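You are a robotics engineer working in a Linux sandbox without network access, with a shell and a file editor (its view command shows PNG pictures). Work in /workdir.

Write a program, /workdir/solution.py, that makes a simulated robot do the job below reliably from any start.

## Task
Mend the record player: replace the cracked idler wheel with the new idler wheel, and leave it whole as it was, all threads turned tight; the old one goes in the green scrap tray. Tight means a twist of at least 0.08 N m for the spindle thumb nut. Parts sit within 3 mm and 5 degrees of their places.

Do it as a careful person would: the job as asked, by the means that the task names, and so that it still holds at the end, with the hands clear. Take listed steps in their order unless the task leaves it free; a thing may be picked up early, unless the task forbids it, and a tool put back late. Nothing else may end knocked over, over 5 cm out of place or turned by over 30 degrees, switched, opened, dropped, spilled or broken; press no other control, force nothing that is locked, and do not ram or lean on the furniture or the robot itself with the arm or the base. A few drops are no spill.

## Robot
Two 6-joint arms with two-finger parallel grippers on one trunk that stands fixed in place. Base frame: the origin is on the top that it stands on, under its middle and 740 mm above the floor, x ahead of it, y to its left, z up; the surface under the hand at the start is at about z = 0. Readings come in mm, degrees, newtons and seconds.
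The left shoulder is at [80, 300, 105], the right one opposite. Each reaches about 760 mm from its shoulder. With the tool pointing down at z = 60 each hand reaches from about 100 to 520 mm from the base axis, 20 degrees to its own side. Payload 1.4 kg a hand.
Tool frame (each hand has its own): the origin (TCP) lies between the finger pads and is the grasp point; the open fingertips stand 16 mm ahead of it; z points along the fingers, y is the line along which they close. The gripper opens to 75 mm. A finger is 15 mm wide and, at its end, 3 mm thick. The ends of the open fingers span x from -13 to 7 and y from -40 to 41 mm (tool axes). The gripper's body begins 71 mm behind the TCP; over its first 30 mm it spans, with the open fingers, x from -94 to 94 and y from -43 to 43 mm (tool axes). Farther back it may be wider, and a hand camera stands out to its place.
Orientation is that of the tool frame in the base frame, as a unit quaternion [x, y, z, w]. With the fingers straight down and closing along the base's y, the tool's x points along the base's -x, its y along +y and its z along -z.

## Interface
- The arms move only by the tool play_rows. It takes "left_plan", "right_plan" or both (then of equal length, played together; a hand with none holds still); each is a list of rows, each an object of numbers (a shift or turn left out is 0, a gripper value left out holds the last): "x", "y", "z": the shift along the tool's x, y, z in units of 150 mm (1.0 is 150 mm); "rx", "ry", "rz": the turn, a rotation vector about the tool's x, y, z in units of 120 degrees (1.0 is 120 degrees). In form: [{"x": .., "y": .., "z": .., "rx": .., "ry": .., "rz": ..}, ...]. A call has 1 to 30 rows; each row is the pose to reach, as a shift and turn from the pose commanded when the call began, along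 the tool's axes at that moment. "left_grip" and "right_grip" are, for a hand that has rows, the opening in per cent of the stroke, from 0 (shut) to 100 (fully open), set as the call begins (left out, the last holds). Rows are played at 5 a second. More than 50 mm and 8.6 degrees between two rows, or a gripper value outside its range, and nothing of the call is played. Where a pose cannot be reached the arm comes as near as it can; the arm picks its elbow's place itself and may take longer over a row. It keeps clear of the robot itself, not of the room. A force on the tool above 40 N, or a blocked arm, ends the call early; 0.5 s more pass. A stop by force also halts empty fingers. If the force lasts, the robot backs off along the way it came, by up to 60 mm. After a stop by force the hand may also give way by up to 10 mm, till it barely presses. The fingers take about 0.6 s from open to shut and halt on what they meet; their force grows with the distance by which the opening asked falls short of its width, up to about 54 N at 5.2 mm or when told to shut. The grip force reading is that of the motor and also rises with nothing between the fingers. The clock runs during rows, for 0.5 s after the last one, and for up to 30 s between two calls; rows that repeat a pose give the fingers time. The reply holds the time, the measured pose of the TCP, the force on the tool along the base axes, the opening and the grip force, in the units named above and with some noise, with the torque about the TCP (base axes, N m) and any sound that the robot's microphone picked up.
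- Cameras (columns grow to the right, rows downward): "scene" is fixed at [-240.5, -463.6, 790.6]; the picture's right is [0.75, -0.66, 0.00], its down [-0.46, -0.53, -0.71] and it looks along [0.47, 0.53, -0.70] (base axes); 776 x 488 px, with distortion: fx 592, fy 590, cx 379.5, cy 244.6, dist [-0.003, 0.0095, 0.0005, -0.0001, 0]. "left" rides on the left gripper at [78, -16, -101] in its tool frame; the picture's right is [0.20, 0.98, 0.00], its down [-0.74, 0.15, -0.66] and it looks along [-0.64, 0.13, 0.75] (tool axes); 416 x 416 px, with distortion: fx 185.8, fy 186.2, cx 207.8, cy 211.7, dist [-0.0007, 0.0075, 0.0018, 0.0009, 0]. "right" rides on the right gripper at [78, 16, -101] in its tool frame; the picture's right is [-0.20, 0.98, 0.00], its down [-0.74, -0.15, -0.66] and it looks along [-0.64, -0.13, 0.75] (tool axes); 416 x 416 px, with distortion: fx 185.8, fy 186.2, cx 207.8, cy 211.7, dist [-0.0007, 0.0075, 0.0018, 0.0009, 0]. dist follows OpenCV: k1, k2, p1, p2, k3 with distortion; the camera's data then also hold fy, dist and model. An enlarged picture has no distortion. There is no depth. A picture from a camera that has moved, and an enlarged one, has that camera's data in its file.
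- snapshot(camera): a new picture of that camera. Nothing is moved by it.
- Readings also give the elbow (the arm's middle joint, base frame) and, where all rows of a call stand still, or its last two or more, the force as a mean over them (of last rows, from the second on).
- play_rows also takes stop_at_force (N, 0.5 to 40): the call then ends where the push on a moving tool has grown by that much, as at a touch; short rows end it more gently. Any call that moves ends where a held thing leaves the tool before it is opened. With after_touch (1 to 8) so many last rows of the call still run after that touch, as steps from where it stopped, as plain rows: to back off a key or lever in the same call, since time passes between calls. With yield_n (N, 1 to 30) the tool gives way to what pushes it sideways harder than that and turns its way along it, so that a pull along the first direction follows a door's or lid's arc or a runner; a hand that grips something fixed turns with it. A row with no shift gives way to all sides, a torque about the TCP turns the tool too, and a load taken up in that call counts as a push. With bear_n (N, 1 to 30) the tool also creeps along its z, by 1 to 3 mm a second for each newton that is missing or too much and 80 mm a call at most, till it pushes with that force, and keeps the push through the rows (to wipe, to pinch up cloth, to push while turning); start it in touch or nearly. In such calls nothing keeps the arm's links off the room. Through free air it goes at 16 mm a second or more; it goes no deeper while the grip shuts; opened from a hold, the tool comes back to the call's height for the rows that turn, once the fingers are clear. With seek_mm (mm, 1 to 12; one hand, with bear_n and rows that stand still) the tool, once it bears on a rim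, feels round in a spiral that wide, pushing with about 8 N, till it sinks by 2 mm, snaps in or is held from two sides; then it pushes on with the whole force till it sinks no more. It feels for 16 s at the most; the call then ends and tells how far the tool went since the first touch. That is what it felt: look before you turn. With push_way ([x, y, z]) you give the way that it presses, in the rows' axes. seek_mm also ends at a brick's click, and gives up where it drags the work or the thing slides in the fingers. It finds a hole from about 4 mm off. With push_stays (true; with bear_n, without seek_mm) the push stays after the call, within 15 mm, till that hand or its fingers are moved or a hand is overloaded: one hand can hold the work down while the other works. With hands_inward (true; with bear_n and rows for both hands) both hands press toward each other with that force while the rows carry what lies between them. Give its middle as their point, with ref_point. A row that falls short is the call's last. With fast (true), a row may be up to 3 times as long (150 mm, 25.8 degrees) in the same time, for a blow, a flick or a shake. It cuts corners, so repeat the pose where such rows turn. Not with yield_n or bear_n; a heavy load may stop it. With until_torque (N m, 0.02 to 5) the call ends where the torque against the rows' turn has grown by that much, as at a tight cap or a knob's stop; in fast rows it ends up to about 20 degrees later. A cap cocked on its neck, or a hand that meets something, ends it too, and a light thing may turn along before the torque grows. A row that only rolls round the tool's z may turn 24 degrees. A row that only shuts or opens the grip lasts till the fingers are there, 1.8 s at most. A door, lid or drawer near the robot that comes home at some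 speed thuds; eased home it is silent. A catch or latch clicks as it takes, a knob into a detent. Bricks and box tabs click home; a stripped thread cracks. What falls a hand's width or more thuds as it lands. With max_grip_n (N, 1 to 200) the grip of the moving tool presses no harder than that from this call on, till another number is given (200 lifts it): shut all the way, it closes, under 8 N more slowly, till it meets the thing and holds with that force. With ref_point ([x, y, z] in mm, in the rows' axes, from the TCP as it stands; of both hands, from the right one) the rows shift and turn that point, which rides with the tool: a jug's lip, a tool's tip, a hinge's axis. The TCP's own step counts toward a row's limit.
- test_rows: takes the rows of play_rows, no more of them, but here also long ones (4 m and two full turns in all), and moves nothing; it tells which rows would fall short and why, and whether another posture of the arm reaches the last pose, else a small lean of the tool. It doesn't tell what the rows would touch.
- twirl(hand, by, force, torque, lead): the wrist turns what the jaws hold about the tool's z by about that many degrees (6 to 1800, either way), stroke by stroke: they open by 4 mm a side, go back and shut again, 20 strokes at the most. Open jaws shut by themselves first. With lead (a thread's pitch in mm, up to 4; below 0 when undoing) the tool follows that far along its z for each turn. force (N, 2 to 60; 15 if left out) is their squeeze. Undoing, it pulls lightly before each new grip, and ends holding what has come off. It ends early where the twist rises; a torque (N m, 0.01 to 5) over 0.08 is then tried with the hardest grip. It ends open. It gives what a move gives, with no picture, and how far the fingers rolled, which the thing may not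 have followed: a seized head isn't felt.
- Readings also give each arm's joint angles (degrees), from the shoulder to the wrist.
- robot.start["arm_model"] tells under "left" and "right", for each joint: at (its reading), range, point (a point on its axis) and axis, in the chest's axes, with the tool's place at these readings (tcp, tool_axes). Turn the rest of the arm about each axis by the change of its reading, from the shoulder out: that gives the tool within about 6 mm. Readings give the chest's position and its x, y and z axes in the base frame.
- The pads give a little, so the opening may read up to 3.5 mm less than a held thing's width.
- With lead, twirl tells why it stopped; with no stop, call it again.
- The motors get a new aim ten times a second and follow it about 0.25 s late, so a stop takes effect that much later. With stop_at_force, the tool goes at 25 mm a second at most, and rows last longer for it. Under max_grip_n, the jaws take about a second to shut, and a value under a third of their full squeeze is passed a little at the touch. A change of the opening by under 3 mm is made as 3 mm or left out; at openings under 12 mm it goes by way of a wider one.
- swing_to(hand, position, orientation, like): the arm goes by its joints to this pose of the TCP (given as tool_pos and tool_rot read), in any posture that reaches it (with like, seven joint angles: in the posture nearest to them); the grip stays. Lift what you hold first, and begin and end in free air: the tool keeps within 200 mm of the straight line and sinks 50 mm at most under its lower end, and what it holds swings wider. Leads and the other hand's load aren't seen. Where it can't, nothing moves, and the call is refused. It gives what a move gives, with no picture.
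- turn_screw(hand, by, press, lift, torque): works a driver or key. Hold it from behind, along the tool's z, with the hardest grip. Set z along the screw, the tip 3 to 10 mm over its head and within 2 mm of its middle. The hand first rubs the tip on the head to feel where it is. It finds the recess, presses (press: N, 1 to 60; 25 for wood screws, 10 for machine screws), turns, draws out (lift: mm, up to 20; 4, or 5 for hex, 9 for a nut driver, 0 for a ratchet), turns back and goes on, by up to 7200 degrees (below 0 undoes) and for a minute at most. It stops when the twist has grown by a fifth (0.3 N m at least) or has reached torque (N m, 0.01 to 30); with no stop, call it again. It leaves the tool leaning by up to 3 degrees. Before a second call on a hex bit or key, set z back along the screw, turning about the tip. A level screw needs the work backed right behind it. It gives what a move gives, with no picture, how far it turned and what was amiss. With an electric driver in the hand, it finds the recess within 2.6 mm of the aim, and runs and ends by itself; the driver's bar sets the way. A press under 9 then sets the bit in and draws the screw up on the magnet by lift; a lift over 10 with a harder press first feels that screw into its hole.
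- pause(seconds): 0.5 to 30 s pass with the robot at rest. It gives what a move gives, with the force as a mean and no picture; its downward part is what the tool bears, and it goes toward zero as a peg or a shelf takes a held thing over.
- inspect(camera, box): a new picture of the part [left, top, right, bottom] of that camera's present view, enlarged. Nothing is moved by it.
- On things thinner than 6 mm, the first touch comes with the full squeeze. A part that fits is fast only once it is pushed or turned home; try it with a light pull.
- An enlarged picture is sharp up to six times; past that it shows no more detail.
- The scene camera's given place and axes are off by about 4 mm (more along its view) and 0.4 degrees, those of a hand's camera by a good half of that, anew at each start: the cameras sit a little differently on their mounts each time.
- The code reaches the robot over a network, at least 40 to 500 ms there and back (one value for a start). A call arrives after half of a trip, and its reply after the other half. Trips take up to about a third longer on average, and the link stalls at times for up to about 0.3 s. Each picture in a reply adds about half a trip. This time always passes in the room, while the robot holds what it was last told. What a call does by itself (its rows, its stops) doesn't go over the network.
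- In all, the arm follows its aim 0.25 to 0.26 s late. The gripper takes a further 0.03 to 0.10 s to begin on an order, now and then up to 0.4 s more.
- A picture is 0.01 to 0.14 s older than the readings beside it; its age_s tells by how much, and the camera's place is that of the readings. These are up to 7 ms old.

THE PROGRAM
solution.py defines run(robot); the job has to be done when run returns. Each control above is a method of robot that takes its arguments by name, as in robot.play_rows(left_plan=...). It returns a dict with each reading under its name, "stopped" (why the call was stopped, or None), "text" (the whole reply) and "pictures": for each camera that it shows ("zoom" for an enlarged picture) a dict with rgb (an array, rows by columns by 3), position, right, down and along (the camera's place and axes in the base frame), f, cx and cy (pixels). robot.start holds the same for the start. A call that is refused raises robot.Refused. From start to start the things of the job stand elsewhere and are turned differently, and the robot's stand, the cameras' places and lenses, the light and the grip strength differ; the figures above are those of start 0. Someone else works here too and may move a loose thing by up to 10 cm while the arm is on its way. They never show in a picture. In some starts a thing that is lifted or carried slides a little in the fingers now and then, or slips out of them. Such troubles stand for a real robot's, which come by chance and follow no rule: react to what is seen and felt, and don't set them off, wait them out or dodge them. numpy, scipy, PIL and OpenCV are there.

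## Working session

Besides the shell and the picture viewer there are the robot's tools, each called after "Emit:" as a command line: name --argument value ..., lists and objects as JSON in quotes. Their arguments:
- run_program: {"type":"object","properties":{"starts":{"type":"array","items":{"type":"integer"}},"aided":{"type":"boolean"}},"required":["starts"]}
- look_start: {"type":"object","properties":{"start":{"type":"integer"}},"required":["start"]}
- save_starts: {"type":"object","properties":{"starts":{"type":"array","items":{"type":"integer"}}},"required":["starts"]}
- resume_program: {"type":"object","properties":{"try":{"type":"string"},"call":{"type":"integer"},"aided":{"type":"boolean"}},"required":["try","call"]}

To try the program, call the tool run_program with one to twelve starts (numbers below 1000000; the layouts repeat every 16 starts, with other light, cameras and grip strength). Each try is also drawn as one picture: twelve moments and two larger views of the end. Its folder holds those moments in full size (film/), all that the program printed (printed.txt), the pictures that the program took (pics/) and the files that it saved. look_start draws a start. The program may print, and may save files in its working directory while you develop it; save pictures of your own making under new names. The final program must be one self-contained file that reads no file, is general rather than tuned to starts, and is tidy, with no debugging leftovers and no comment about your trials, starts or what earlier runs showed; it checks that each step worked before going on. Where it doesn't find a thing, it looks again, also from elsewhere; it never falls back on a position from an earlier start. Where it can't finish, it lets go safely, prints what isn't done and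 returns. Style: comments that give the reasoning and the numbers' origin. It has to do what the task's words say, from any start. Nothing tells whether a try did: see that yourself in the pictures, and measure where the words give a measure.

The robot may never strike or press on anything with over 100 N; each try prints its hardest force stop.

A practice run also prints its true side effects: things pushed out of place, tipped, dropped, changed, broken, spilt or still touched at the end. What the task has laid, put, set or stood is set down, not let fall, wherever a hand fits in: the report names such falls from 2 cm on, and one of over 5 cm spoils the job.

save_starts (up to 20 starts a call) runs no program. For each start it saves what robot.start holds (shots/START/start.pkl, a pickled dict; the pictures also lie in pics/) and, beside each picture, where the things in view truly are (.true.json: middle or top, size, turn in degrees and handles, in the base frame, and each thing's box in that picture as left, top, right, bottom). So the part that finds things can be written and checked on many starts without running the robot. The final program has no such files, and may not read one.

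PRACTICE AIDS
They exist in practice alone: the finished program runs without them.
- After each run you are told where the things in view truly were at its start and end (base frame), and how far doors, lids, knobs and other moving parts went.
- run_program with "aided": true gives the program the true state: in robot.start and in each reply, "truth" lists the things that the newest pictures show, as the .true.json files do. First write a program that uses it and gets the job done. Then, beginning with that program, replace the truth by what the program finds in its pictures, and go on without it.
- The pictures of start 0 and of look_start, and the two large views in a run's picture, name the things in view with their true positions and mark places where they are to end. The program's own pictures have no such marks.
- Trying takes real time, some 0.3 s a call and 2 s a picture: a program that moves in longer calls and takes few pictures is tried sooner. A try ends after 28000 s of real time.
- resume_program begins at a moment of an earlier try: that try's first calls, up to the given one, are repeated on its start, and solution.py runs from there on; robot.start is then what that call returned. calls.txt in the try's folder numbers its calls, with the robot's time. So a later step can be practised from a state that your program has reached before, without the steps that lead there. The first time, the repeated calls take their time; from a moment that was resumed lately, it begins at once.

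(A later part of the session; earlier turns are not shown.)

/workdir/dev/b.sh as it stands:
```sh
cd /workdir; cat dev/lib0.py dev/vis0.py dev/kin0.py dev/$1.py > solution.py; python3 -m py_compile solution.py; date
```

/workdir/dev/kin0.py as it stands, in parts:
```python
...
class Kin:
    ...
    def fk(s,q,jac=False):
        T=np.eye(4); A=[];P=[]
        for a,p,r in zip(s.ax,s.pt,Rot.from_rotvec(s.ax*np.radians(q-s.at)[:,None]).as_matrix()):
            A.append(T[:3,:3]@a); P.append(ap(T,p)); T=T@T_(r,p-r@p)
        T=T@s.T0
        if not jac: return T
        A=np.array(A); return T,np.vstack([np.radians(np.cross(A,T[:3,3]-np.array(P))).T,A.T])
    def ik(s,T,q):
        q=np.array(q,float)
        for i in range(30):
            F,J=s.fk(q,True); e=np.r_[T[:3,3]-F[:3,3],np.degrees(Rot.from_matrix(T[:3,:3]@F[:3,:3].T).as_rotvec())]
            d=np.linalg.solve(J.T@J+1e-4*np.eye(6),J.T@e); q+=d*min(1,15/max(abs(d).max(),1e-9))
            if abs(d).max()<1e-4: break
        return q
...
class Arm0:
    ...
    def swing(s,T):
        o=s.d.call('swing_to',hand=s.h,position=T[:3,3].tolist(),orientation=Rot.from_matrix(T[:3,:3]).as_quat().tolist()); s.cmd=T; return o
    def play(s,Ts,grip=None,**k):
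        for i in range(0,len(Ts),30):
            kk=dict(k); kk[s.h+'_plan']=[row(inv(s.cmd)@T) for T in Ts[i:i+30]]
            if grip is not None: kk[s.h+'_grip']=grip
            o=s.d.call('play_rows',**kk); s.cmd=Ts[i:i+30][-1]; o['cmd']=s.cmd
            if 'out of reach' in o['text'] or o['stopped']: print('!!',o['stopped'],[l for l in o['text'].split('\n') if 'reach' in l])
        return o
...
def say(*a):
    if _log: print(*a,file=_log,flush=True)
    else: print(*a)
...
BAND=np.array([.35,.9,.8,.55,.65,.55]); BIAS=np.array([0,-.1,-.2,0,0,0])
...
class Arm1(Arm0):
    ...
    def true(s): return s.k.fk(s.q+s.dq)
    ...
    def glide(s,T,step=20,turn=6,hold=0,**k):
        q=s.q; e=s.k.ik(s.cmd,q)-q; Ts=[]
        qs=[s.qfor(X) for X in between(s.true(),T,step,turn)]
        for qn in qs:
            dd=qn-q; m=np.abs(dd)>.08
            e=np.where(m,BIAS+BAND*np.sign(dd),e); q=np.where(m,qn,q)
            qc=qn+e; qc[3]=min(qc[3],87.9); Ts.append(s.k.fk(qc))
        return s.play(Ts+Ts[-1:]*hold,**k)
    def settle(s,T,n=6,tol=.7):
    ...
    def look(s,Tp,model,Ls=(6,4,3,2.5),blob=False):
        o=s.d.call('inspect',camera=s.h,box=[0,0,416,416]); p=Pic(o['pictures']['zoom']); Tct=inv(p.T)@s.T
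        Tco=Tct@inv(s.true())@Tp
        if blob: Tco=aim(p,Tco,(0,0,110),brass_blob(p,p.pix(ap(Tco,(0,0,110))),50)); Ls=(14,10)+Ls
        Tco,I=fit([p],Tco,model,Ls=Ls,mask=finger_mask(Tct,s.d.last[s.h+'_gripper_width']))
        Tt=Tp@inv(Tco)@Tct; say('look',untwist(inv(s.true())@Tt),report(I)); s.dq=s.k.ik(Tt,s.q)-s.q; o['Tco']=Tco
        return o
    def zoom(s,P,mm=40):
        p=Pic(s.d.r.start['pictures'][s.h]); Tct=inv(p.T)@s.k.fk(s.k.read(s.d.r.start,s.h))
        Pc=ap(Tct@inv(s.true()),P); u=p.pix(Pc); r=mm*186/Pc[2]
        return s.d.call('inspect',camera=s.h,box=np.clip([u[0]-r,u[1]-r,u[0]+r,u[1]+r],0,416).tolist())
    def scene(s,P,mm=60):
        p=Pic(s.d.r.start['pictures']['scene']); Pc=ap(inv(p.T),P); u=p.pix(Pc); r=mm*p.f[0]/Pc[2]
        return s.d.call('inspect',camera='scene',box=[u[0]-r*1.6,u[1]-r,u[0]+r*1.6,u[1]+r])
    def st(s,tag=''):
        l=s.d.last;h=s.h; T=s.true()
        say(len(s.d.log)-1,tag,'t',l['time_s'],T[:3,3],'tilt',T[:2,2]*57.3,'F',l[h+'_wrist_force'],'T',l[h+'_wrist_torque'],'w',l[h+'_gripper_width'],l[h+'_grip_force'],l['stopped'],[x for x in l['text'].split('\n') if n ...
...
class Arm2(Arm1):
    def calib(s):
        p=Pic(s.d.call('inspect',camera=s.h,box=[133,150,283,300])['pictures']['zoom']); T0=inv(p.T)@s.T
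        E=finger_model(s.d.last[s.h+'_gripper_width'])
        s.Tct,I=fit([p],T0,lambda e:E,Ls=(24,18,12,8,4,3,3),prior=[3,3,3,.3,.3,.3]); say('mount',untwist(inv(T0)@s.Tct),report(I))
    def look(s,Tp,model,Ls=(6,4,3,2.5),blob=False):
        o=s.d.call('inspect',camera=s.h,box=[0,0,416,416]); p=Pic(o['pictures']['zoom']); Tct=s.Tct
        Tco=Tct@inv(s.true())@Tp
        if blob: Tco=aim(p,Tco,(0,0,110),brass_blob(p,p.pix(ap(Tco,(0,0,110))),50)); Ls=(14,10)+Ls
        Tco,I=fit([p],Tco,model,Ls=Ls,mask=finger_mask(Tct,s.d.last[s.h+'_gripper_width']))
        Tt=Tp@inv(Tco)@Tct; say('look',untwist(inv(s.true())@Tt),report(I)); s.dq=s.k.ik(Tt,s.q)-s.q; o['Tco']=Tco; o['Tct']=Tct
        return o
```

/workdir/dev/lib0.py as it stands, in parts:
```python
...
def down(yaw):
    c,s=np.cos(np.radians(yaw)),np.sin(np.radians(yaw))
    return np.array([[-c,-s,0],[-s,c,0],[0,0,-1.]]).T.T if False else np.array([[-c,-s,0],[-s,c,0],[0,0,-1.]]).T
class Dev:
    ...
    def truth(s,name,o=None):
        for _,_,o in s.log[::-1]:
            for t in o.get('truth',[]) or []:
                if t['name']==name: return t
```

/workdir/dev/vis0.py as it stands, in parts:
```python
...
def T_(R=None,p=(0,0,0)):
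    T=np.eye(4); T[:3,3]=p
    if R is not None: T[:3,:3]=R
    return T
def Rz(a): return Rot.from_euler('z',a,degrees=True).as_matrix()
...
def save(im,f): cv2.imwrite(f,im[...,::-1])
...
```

```bash
cd /workdir; d=$(ls -d runs/* | tail -1); cat $d/log.txt; ls $d/pics | grep png | tr '\n' ' '
```

```text
mount [-4.26 -2.47  1.41  0.09  0.02 -0.1 ] 0:16/16 +0.06~0.15 1:48/48 -0.05~0.29 2:32/32 +0.04~0.02 3:28/28 -0.01~0.07 4:6/6 -0.14~0.04
look [-3.21 -2.28 -1.33 -3.23 -1.05 -1.91] 0:61/61 +0.01~0.06 1:21/21 -0.05~0.13 2:38/38 +0.02~0.02 4:99/100 -0.02~0.11 5:27/30 +0.03~0.04 6:19/19 -0.22~0.08 7:23/24 -0.09~0.09
look [ 0.3  -0.96  1.01 -0.04  0.07  0.38] 0:66/66 -0.00~0.04 1:18/18 -0.09~0.20 2:41/41 +0.04~0.05 4:88/90 -0.02~0.12 5:27/30 +0.08~0.08 6:8/8 -0.32~0.04 7:23/24 -0.02~0.13
   settle [ 2.17 -1.46  2.23 -0.12  0.32  0.2 ] dq [-0.34  0.22 -0.84  0.3  -0.12 -0.13]
   settle [-0.54 -0.23 -1.02  0.17 -0.23  0.32] dq [ 0.    0.07  0.18 -0.03  0.17  0.33]
look [ 0.3   0.66  0.13 -0.2   0.11 -0.11] 0:60/60 -0.02~0.04 1:13/13 -0.16~0.04 2:35/35 +0.03~0.05 4:84/86 -0.00~0.11 5:30/30 +0.14~0.07 7:24/24 +0.01~0.05
   settle [-0.07  0.59  0.19 -0.15  0.2  -0.35] dq [ 0.07 -0.2   0.17 -0.17 -0.15 -0.28]
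11 at nut t 12.1 [266.46  98.37 120.31] tilt [-0.04  0.24] F [2.3, -4.1, 2.1] T [0.01, 0.02, -0.03] w 34.0 0.0 None []
12 shut t 14.2 [265.69  98.33 119.61] tilt [-0.29  0.06] F [1.7, -3.1, 1.4] T [0.13, -0.01, 0.01] w 23.9 21.0 None []
15 twirl t 97.2 [264.66  93.96 118.7 ] tilt [-0.12  0.75] F [-0.8, 0.6, -1.1] T [-0.02, 0.01, 0.02] w 75.0 0.1 None ['fingers rolled: -353.0', 'strokes: 4']
{'name': 'spindle thumb nut', 'centre': [266.0, 98.0, 109.0], 'size': [25.0, 25.0, 11.0], 'yaw': -126.0, 'tilt': 0, 'foot_top_z': [104.0, 115.0]} [ 34.81   3.57 102.39  75.3   87.    88.29]
18 twirl t 175.7 [269.62 101.47 125.24] tilt [0.44 1.53] F [-0.4, 0.0, 0.4] T [-0.01, 0.02, 0.04] w 75.0 0.0 None ['fingers rolled: -361.0', 'strokes: 3']
{'name': 'spindle thumb nut', 'centre': [266.0, 98.0, 110.0], 'size': [25.0, 25.0, 11.0], 'yaw': -144.0, 'tilt': 0, 'foot_top_z': [105.0, 116.0]} [ 33.61   2.67 101.69  76.89  87.97  91.78]
21 twirl t 253.0 [267.87 100.01 124.39] tilt [0.06 2.48] F [0.6, 0.6, -0.1] T [-0.01, -0.02, -0.01] w 54.8 0.0 None ['fingers rolled: -280.0', 'strokes: 5']
{'name': 'spindle thumb nut', 'centre': [266.0, 98.0, 111.0], 'size': [25.0, 25.0, 11.0], 'yaw': 126.0, 'tilt': 0, 'foot_top_z': [105.0, 116.0]} [ 35.13   0.5  103.99  77.68  88.49 111.2 ]
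24 twirl t 336.8 [267.14  97.48 126.22] tilt [-0.32  2.41] F [-1.2, 0.1, -1.6] T [-0.01, 0.0, 0.02] w 74.8 0.0 None ['fingers rolled: -320.0', 'strokes: 4']
{'name': 'spindle thumb nut', 'centre': [266.0, 98.0, 112.0], 'size': [25.0, 25.0, 11.0], 'yaw': 62.0, 'tilt': 0, 'foot_top_z': [106.0, 117.0]} [34.91  7.2  96.61 78.61 88.21 72.59]
000_left.png 000_right.png 000_scene.png 003_zoom.png 006_zoom.png 008_zoom.png 013_zoom.png 015_zoom.png 016_zoom.png 019_zoom.png 020_zoom.png 023_zoom.png 024_zoom.png 027_zoom.png 028_zoom.png 031_zoom.png 032_zoom.png 
```

```bash
cd /workdir; cat >> dev/kin0.py <<'E'
class Arm3(Arm2):
    def rows_for(s,Ts):
        q=s.q; e=s.k.ik(s.cmd,q)-q; out=[]; g=q+s.dq
        for X in Ts:
            g=s.k.ik(X,g); qn=g-s.dq; dd=qn-q; m=np.abs(dd)>.08
            e=np.where(m,BIAS+BAND*np.sign(dd),e); q=np.where(m,qn,q)
            qc=qn+e; qc[3]=min(qc[3],87.9); out.append(s.k.fk(qc))
        return out
E
cat > dev/e6.py <<'E'
def run(robot):
  d=Dev(robot); h='left'; a=Arm3(d,h)
  try:
    t=d.truth('spindle thumb nut'); c=np.array(t['centre']); Tp=T_(Rz(t['yaw']),(c[0],c[1],0))
    a.swing(T_(down(0),(260,300,150))); a.play([a.cmd]*2,grip=55); a.calib()
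    yaw=np.degrees(np.arctan2(c[1]-300,c[0]-60))
    at=lambda z,dy=0,xy=c: T_(down(yaw+dy),(xy[0],xy[1],z))
    a.glide(at(160),hold=1); a.look(Tp,whole,blob=True)
    a.glide(at(140,-100),hold=1,grip=55,turn=8); a.look(Tp,whole)
    z=121.
    a.glide(at(z,-100),step=5,hold=1); a.look(Tp,whole); a.settle(at(z,-100),n=2); a.st('at nut')
    for i in range(22):
        a.play([a.cmd],grip=0,max_grip_n=20); a.st('shut')
        a.play(a.rows_for([at(z+.55*k/13,-100+200*k/13) for k in range(1,14)]),fast=True); a.st('turned'); z+=.55
        z0=a.true()[2,3]; keep=a.cmd
        a.play([T_(p=(0,0,k))@keep for k in (4,8,8)]); a.st('pull'); 
        if i%4==0 or a.true()[2,3]-z0>4: a.zoom([c[0],c[1],z-10]); say(d.truth('spindle thumb nut'))
        if a.true()[2,3]-z0>4: break
        a.play([keep])
        a.play([keep]+a.rows_for([at(z,100-200*k/10) for k in range(1,11)]),fast=True,grip=55); a.st('back')
        if i%4==0: a.look(Tp,no_nut)
    a.glide(at(155,100),step=8); a.st('lifted'); a.zoom([c[0],c[1],140]); a.scene([c[0],c[1],120]); say(d.truth('spindle thumb nut'))
  finally: d.save()
E
sh dev/b.sh e6
```

```text
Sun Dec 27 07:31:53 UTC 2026
```

Emit:
run_program --starts '[0]' --aided true

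```text
start 0: the program crashed; ended at 237 s after 120 calls; force stops 0; side effects: none; picture: runs/008_start0/film.png
truly, at the start (base frame, mm): portable record player middle [259.0, 67.0, 56.0], turned -96.0 degrees; new idler wheel middle [135.0, -215.0, 5.0], turned -92.0 degrees; turntable platter middle [266.0, 98.0, 82.0], turned -96.0 degrees; spindle thumb nut middle [266.0, 98.0, 108.0], turned -96.0 degrees; scrap top [263.0, -175.0, 4.0], turned -90.0 degrees; tent card middle [428.0, -400.0, 25.0], turned -90.0 degrees; green scrap tray middle [263.0, -175.0, 11.0], turned -90.0 degrees; finished oil lamp middle [448.0, -520.0, 111.0], turned -120.0 degrees; shade ring middle [208.0, -390.0, 5.0], turned -70.0 degrees; leaflet middle [521.0, 51.0, 133.0], turned -92.0 degrees
truly, at the end (base frame, mm): portable record player middle [259.0, 67.0, 56.0], turned -96.0 degrees; new idler wheel middle [135.0, -215.0, 5.0], turned -92.0 degrees; turntable platter middle [266.0, 99.0, 82.0], turned -96.0 degrees; spindle thumb nut middle [250.0, 99.0, 108.0], turned -57.0 degrees; scrap top [263.0, -175.0, 4.0], turned -90.0 degrees; tent card middle [428.0, -400.0, 25.0], turned -90.0 degrees; green scrap tray middle [263.0, -175.0, 11.0], turned -90.0 degrees; finished oil lamp middle [448.0, -520.0, 111.0], turned -120.0 degrees; shade ring middle [208.0, -390.0, 5.0], turned -70.0 degrees; leaflet middle [521.0, 51.0, 133.0], turned -92.0 degrees
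!! stopped in row 7 (left hand): the held thing left the tool; the commanded pose is now the measured one []
!! None ['left hand out of reach, approached as far as the arm can: row 8 (row 8: joint 6 at its end (1 is at the shoulder); short by 1.0 mm and 18.0 degrees)']
!! stopped in row 7 (left hand): the held thing left the tool; the commanded pose is now the measured one []
!! None ['left hand out of reach, approached as far as the arm can: row 7 (row 7: joint 6 at its end (1 is at the shoulder); short by 4.0 mm and 20.0 degrees)']
Traceback (most recent call last):
  File "solution.py", line 336, in run
    a.glide(at(155,100),step=8); a.st('lifted'); a.zoom([c[0],c[1],140]); a.scene([c[0],c[1],120]); say(d.truth('spindle thumb nut'))
    ~~~~~~~^^^^^^^^^^^^^^^^^^^^
  File "solution.py", line 256, in glide
    return s.play(Ts+Ts[-1:]*hold,**k)
           ~~~~~~^^^^^^^^^^^^^^^^^^^^^
  File "solution.py", line 234, in play
    o=s.d.call('play_rows',**kk); s.cmd=Ts[i:i+30][-1]; o['cmd']=s.cmd
  File "solution.py", line 11, in call
    o=getattr(s.r,name)(**k); s.log.append((name,k,o))
Refused: row 1 steps farther than a row can; nothing moved
```

```bash
cd /workdir; d=$(ls -d runs/* | tail -1); cat $d/log.txt | cut -c1-170; ls $d/pics | grep png | tr '\n' ' '
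```

```text
mount [-4.26 -2.47  1.41  0.09  0.02 -0.1 ] 0:16/16 +0.06~0.15 1:48/48 -0.05~0.29 2:32/32 +0.04~0.02 3:28/28 -0.01~0.07 4:6/6 -0.14~0.04
look [-3.26 -2.07 -0.77 -3.23 -1.07 -1.92] 0:61/61 +0.01~0.03 1:21/21 -0.07~0.09 2:38/38 +0.02~0.02 4:100/100 -0.01~0.11 5:27/30 +0.06~0.06 6:19/19 -0.24~0.04 7:22/24 -0.
look [-1.29  0.07 -0.09 -0.09  0.56  0.15] 0:38/38 +0.06~0.08 1:68/68 +0.14~0.11 2:53/53 +0.09~0.07 4:93/93 -0.17~0.18 5:24/30 +0.15~0.22 6:17/17 -0.55~0.10 7:24/24 -0.19
look [-0.72 -0.51 -0.    0.03 -0.11  0.  ] 0:34/34 +0.02~0.05 1:68/68 +0.13~0.13 2:52/52 +0.09~0.10 4:88/88 -0.23~0.26 5:23/30 +0.21~0.22 6:12/12 -0.11~0.13 7:24/24 -0.11
   settle [-0.55  0.85 -1.38 -0.21 -0.05  0.11] dq [-0.08  0.04  0.28 -0.11  0.05  0.03]
   settle [-0.37  0.51  0.94  0.15 -0.17  0.01] dq [ 0.02 -0.25  0.08  0.02  0.16  0.03]
10 at nut t 13.4 [265.99  97.37 120.06] tilt [-0.22  0.03] F [-0.2, 0.1, 2.4] T [0.07, 0.02, 0.0] w 40.9 0.1 None []
11 shut t 15.5 [265.42  98.09 119.84] tilt [-0.38  0.22] F [-0.9, -0.2, 3.6] T [-0.05, -0.1, 0.02] w 24.1 16.0 None []
12 turned t 18.9 [265.57  95.42 119.51] tilt [ 0.26 -0.68] F [1.6, -3.5, -1.4] T [-0.11, -0.07, -0.06] w 22.9 16.5 None []
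13 pull t 20.3 [265.08  95.77 119.82] tilt [-0.29 -0.34] F [-2.8, -2.3, -8.0] T [-0.02, -0.07, -0.07] w 22.7 16.6 None []
{'name': 'spindle thumb nut', 'centre': [266.0, 98.0, 109.0], 'size': [25.0, 25.0, 11.0], 'yaw': 77.0, 'tilt': 0, 'foot_top_z': [103.0, 114.0]}
16 back t 24.6 [263.61  99.66 123.15] tilt [0.12 0.09] F [2.3, -2.4, 1.9] T [-0.01, 0.06, 0.01] w 41.8 0.0 None []
look [ 0.77  2.18  0.36  0.43 -0.18  2.23] 0:35/35 -0.04~0.20 1:69/69 -0.00~0.15 2:52/52 +0.19~0.12 4:80/88 -0.43~0.48 5:26/30 +0.19~0.21 6:16/16 -0.48~0.21
18 shut t 27.1 [266.95  96.23 122.26] tilt [-0.39  0.45] F [2.3, -2.3, 0.8] T [0.0, 0.09, 0.05] w 24.1 16.0 None []
19 turned t 30.4 [266.63  98.51 121.4 ] tilt [ 0.53 -0.09] F [1.6, -2.8, 1.0] T [-0.11, -0.11, -0.03] w 24.1 16.2 None []
20 pull t 31.8 [266.29  98.57 121.58] tilt [-0.07  0.22] F [-1.0, -2.6, -2.4] T [-0.01, -0.06, -0.07] w 24.1 16.2 None []
22 back t 35.8 [262.48 100.27 122.06] tilt [-0.1  -0.13] F [2.6, -2.1, 0.9] T [0.09, -0.01, -0.01] w 41.2 0.1 None []
23 shut t 38.3 [265.71  95.89 121.81] tilt [ 0.23 -0.58] F [2.7, -1.4, 2.4] T [-0.03, 0.06, 0.01] w 23.3 16.1 None []
24 turned t 41.6 [267.46  99.46 121.21] tilt [0.75 0.37] F [1.6, -1.6, 0.4] T [-0.11, -0.15, -0.03] w 22.7 16.1 None []
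25 pull t 43.0 [266.68 100.09 121.57] tilt [0.16 0.65] F [-0.5, -0.5, -4.3] T [-0.05, -0.07, -0.09] w 22.5 16.1 None []
27 back t 47.2 [264.01  98.96 124.  ] tilt [-0.04 -0.25] F [1.6, -1.7, 0.6] T [0.05, 0.05, 0.04] w 41.6 0.1 None []
28 shut t 49.4 [265.93  96.06 123.82] tilt [ 0.26 -0.75] F [1.0, -1.5, 1.5] T [0.08, 0.06, 0.03] w 24.1 16.2 None []
29 turned t 52.7 [266.82  98.56 122.71] tilt [ 0.8 -0.3] F [2.7, -2.1, 1.6] T [-0.07, -0.05, -0.02] w 24.1 17.4 None []
30 pull t 54.2 [266.28  99.06 122.77] tilt [0.25 0.12] F [-2.0, -0.7, -5.3] T [-0.02, -0.02, -0.06] w 23.9 16.5 None []
32 back t 58.1 [263.19 101.1  123.75] tilt [-0.05 -0.2 ] F [2.1, -1.4, 1.9] T [0.08, -0.01, -0.01] w 40.9 0.0 None []
33 shut t 60.3 [266.46  96.4  123.54] tilt [ 0.27 -0.66] F [2.0, -0.8, 0.6] T [0.02, 0.03, 0.02] w 23.5 15.3 None []
34 turned t 63.7 [267.02  99.05 122.55] tilt [0.51 0.31] F [3.0, -2.2, 0.7] T [-0.05, -0.09, -0.07] w 22.9 15.3 None []
35 pull t 65.4 [266.56  99.4  122.95] tilt [0.24 0.5 ] F [-1.6, -1.3, -3.8] T [-0.01, -0.01, -0.06] w 22.7 16.0 None []
{'name': 'spindle thumb nut', 'centre': [266.0, 98.0, 111.0], 'size': [25.0, 25.0, 11.0], 'yaw': 168.0, 'tilt': 0, 'foot_top_z': [105.0, 116.0]}
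38 back t 69.8 [264.18  98.36 124.15] tilt [-0.11 -0.13] F [1.7, -2.4, 2.7] T [0.05, 0.03, -0.03] w 41.8 0.0 None []
look [ 0.92  0.46 -0.04 -0.18  0.17  0.71] 0:36/36 -0.06~0.15 1:70/70 -0.01~0.14 2:52/52 +0.17~0.11 4:68/88 -0.33~0.51 5:26/30 +0.04~0.07 6:17/17 -0.65~0.13
40 shut t 72.3 [266.75  95.86 123.1 ] tilt [ 0.26 -0.3 ] F [2.3, -1.9, -0.5] T [0.06, 0.06, 0.01] w 24.1 16.1 None []
41 turned t 75.9 [266.54  99.57 122.34] tilt [0.11 0.32] F [1.9, -0.9, 1.6] T [-0.05, -0.13, -0.08] w 23.9 16.5 None []
42 pull t 77.2 [265.83  99.98 122.63] tilt [-0.18  0.52] F [-0.3, 0.4, -3.8] T [0.0, 0.01, -0.08] w 23.9 16.3 None []
44 back t 81.4 [264.81  99.24 124.97] tilt [-0.12 -0.23] F [1.7, -1.0, 0.9] T [0.04, 0.03, 0.01] w 40.9 0.0 None []
45 shut t 83.6 [266.78  96.21 124.92] tilt [ 0.16 -0.69] F [1.6, -1.2, 0.0] T [0.08, 0.11, 0.01] w 23.7 16.4 None []
46 turned t 87.3 [267.11 100.01 123.86] tilt [0.14 0.32] F [0.8, -3.1, 0.9] T [-0.05, -0.05, -0.06] w 23.5 16.1 None []
47 pull t 88.7 [266.56 100.63 124.2 ] tilt [-0.11  0.43] F [-1.6, -0.6, -5.0] T [-0.07, 0.01, -0.06] w 23.3 16.5 None []
49 back t 92.7 [262.81 100.56 125.9 ] tilt [-0.1  -0.12] F [2.5, -1.7, 1.7] T [-0.01, -0.01, 0.04] w 41.4 0.1 None []
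50 shut t 94.8 [266.4   95.57 125.54] tilt [ 0.26 -0.65] F [2.2, -1.0, -0.1] T [0.03, 0.03, 0.06] w 23.5 16.1 None []
51 turned t 98.3 [267.44 100.62 124.79] tilt [0.65 0.55] F [1.3, -1.9, 1.5] T [-0.06, -0.17, -0.04] w 22.5 16.6 None []
52 pull t 99.6 [266.84 101.33 124.9 ] tilt [0.35 0.76] F [-0.2, -1.2, -4.0] T [-0.05, -0.09, -0.04] w 22.5 15.6 None []
54 back t 103.7 [263.06 100.87 126.92] tilt [ 0.02 -0.19] F [2.2, -2.5, 0.9] T [0.03, 0.01, 0.08] w 41.6 0.0 None []
55 shut t 105.8 [266.53  95.87 125.54] tilt [ 0.38 -0.64] F [1.1, -1.3, -0.6] T [0.09, 0.08, 0.06] w 24.1 15.9 None []
56 turned t 109.1 [266.63  99.65 124.62] tilt [ 0.25 -0.  ] F [2.4, -0.7, 0.7] T [-0.05, -0.11, -0.02] w 23.9 16.8 None []
57 pull t 110.4 [266.33 100.22 124.83] tilt [-0.18  0.27] F [-1.4, -0.2, -3.2] T [-0.04, -0.02, -0.05] w 23.7 16.1 None []
{'name': 'spindle thumb nut', 'centre': [266.0, 98.0, 113.0], 'size': [25.0, 25.0, 11.0], 'yaw': -131.0, 'tilt': 0, 'foot_top_z': [108.0, 119.0]}
60 back t 114.8 [263.04 100.06 126.9 ] tilt [ 0.08 -0.4 ] F [1.9, -2.0, 1.6] T [0.03, -0.01, 0.02] w 40.7 0.1 None []
look [-0.3  -0.56 -0.27 -0.05 -0.04 -0.64] 0:36/36 -0.05~0.09 1:70/70 -0.02~0.13 2:52/52 +0.16~0.13 4:71/88 -0.34~0.52 5:30/30 +0.05~0.13 6:9/9 -0.69~0.06
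62 shut t 117.2 [265.54  96.07 126.87] tilt [ 0.41 -0.88] F [2.8, -3.3, 0.7] T [0.06, 0.07, 0.01] w 24.1 15.4 None []
63 turned t 120.6 [267.42 100.17 125.61] tilt [0.8  0.04] F [2.0, -1.8, 1.8] T [-0.1, -0.06, -0.05] w 24.1 16.2 None []
64 pull t 122.4 [266.92 100.77 125.84] tilt [0.15 0.59] F [-1.8, 0.4, -5.5] T [-0.07, -0.01, -0.09] w 24.1 16.0 None []
66 back t 126.8 [263.35 100.04 128.24] tilt [-0.1 -0.2] F [2.4, -1.4, 1.6] T [0.04, -0.01, 0.02] w 41.2 0.1 None []
67 shut t 128.9 [265.94  96.15 126.92] tilt [ 0.14 -0.6 ] F [2.8, -2.6, 1.3] T [0.06, 0.06, 0.02] w 22.7 15.7 None []
68 turned t 132.2 [267.23  99.77 125.68] tilt [0.81 0.26] F [1.1, -1.2, 0.3] T [-0.14, -0.11, -0.05] w 22.9 16.7 None []
69 pull t 134.1 [266.7   99.86 125.82] tilt [0.13 0.65] F [-3.0, -0.2, -5.1] T [-0.08, -0.04, -0.06] w 22.7 15.8 None []
71 back t 138.1 [262.93 100.68 127.4 ] tilt [-0.19 -0.27] F [2.5, -2.2, 1.6] T [0.03, 0.03, 0.02] w 41.8 0.0 None []
72 shut t 140.4 [266.11  96.14 127.33] tilt [ 0.15 -0.76] F [2.3, -1.4, 1.5] T [0.0, 0.02, 0.03] w 24.1 16.2 None []
73 turned t 143.8 [266.99  99.47 126.59] tilt [ 1.09 -0.06] F [1.8, -1.1, 1.4] T [-0.03, -0.03, 0.01] w 24.1 15.9 None []
74 pull t 145.1 [265.83 100.7  128.46] tilt [0.32 0.49] F [-0.1, 0.1, -3.1] T [-0.06, -0.06, 0.0] w 24.1 16.2 None []
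76 back t 149.1 [263.01  99.18 128.82] tilt [-0.09 -0.38] F [2.7, -2.7, 1.2] T [0.0, 0.01, 0.06] w 41.2 0.0 None []
77 shut t 151.5 [265.65  95.77 127.27] tilt [ 0.15 -0.72] F [1.4, -1.5, 0.6] T [0.04, -0.02, 0.02] w 24.1 16.2 None []
78 turned t 155.0 [268.54  98.87 128.1 ] tilt [ 0.57 -0.06] F [2.2, -1.5, 1.9] T [-0.05, -0.01, -0.05] w 24.1 16.2 None []
79 pull t 156.3 [266.76 100.   130.88] tilt [0.07 0.43] F [-0.4, 0.6, -2.4] T [-0.04, -0.06, -0.04] w 24.1 16.4 None []
{'name': 'spindle thumb nut', 'centre': [265.0, 98.0, 120.0], 'size': [25.0, 25.0, 11.0], 'yaw': -72.0, 'tilt': 1, 'foot_top_z': [114.0, 125.0]}
82 back t 160.6 [262.87  99.58 129.78] tilt [-0.13 -0.18] F [1.9, -2.4, 0.7] T [0.02, 0.01, 0.01] w 41.2 0.0 None []
look [-0.06  0.89  0.49 -0.09 -0.01  0.11] 0:37/37 -0.06~0.18 1:70/70 -0.00~0.15 2:52/52 +0.12~0.08 4:75/90 -0.31~0.49 5:25/30 +0.10~0.21 6:17/17 -0.56~0.34
84 shut t 163.1 [266.08  94.96 128.38] tilt [ 0.06 -0.6 ] F [3.2, -3.2, 1.6] T [0.07, 0.09, 0.03] w 22.7 16.5 None []
85 turned t 165.3 [280.56  87.41 128.65] tilt [ 3.17 -2.81] F [-1.7, 1.6, -2.2] T [-0.06, -0.02, -0.02] w 0.0 4.0 stopped in row 7 (left hand): the held thing left the to
86 pull t 166.7 [281.03  86.25 132.21] tilt [ 3.35 -2.97] F [-1.0, 0.4, -2.2] T [-0.05, -0.03, 0.03] w 0.0 4.4 None []
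88 back t 170.1 [277.95  91.32 128.33] tilt [ 2.78 -1.02] F [1.1, -1.9, 1.6] T [-0.01, 0.02, 0.03] w 41.4 0.1 None ['left hand out of reach, approached as far as the arm 
89 shut t 172.2 [275.37  98.03 126.51] tilt [2.19 0.6 ] F [0.5, -1.5, 0.5] T [0.09, 0.02, 0.03] w 24.4 16.5 None []
90 turned t 175.2 [262.32 116.16 134.39] tilt [-0.77  5.08] F [0.2, 0.6, -0.4] T [0.04, 0.02, 0.0] w 0.0 41.8 stopped in row 7 (left hand): the held thing left the tool; 
91 pull t 176.5 [261.88 116.63 138.06] tilt [-0.83  5.13] F [-1.9, 2.1, -2.8] T [-0.03, -0.05, 0.0] w 0.0 40.6 None []
93 back t 179.8 [274.74 125.21 137.16] tilt [5.11 7.57] F [4.4, 0.0, 2.5] T [0.03, 0.01, 0.17] w 40.9 0.1 None ['left hand out of reach, approached as far as the arm can:
94 shut t 182.9 [264.22 115.37 132.85] tilt [1.9 5.1] F [2.5, -1.7, 1.7] T [0.03, -0.04, 0.02] w 0.0 26.3 None []
95 turned t 186.3 [261.09 116.55 132.15] tilt [0.73 4.91] F [2.2, -3.1, 2.2] T [-0.01, 0.02, -0.05] w 0.0 26.7 None []
96 pull t 187.6 [260.73 115.63 132.82] tilt [0.46 5.13] F [0.2, -0.5, -2.3] T [-0.03, 0.0, -0.07] w 0.0 26.2 None []
98 back t 191.8 [273.78 125.29 137.01] tilt [4.68 7.04] F [5.2, 0.9, 2.2] T [-0.03, 0.0, 0.07] w 41.4 0.0 None []
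99 shut t 195.0 [264.38 115.5  131.82] tilt [1.9  5.29] F [2.5, -2.4, 1.9] T [0.04, -0.05, 0.04] w 0.0 13.7 None []
100 turned t 198.3 [262.82 114.24 133.58] tilt [0.79 4.77] F [3.6, -2.6, 2.2] T [0.0, -0.02, -0.05] w 0.0 13.3 None []
101 pull t 199.6 [261.5  114.09 134.91] tilt [0.27 5.18] F [0.1, -0.6, -2.5] T [-0.03, -0.04, -0.03] w 0.0 13.3 None []
{'name': 'spindle thumb nut', 'centre': [266.0, 98.0, 114.0], 'size': [25.0, 25.0, 11.0], 'yaw': -71.0, 'tilt': 0, 'foot_top_z': [109.0, 120.0]}
104 back t 204.1 [271.32 128.05 137.43] tilt [4.05 7.82] F [4.2, 0.6, 1.8] T [-0.05, -0.01, 0.12] w 41.4 0.1 None []
look [-0.04 -2.23 -1.73  0.77  0.23 -1.28] 1:80/80 +0.05~0.19 2:57/57 +0.05~0.07 4:82/82 -0.04~0.07 5:20/30 +0.55~0.21 6:9/9 -0.56~0.11
106 shut t 207.6 [261.92 119.83 134.61] tilt [1.63 6.44] F [1.2, -0.6, 0.7] T [0.03, -0.02, 0.03] w 0.0 5.0 None []
107 turned t 210.9 [262.17 116.27 133.58] tilt [0.51 5.2 ] F [2.1, -2.6, 2.5] T [0.08, 0.04, 0.0] w 0.0 4.6 None []
108 pull t 212.2 [261.9  115.31 134.2 ] tilt [0.19 5.46] F [-0.3, 0.2, -2.6] T [0.0, -0.03, -0.03] w 0.0 4.7 None []
110 back t 216.2 [275.54 115.9  138.08] tilt [5.15 5.17] F [4.3, -1.9, 0.7] T [0.0, -0.02, 0.12] w 41.2 0.5 None []
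111 shut t 219.6 [276.14 105.98 138.93] tilt [5.45 3.29] F [1.5, -1.4, 2.6] T [-0.03, -0.13, 0.03] w 0.0 41.5 None []
112 turned t 222.9 [260.32 113.82 134.25] tilt [0.26 4.65] F [1.8, -2.8, 1.5] T [0.0, 0.03, -0.01] w 0.0 41.9 None []
113 pull t 224.2 [259.6  113.04 135.47] tilt [0.09 4.77] F [-0.2, 0.4, -2.3] T [-0.07, -0.02, -0.03] w 0.0 40.5 None []
115 back t 228.2 [269.15 115.01 138.58] tilt [3.84 4.69] F [2.2, -1.9, 2.1] T [0.02, -0.03, 0.01] w 41.6 0.0 None []
116 shut t 231.3 [262.37 112.93 134.17] tilt [1.72 4.88] F [1.7, -1.0, 0.4] T [-0.02, -0.05, 0.05] w 0.0 0.0 None []
117 turned t 234.6 [259.8  115.68 134.92] tilt [0.86 4.93] F [2.2, -2.5, 2.0] T [0.01, 0.02, -0.04] w 0.0 0.1 None []
118 pull t 236.0 [260.44 113.91 139.07] tilt [0.74 5.  ] F [-1.2, 0.7, -2.0] T [-0.03, -0.01, -0.03] w 0.0 0.0 None []
{'name': 'spindle thumb nut', 'centre': [250.0, 99.0, 108.0], 'size': [25.0, 25.0, 11.0], 'yaw': -57.0, 'tilt': 0, 'foot_top_z': [102.0, 113.0]}
000_left.png 000_right.png 000_scene.png 003_zoom.png 006_zoom.png 008_zoom.png 011_zoom.png 017_zoom.png 021_zoom.png 047_zoom.png 051_zoom.png 077_zoom.png 080_zoom.png 104_zoom.png 108_zoom.png 131_zoom.png 134_zoom.png 151_zoom.png 
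```

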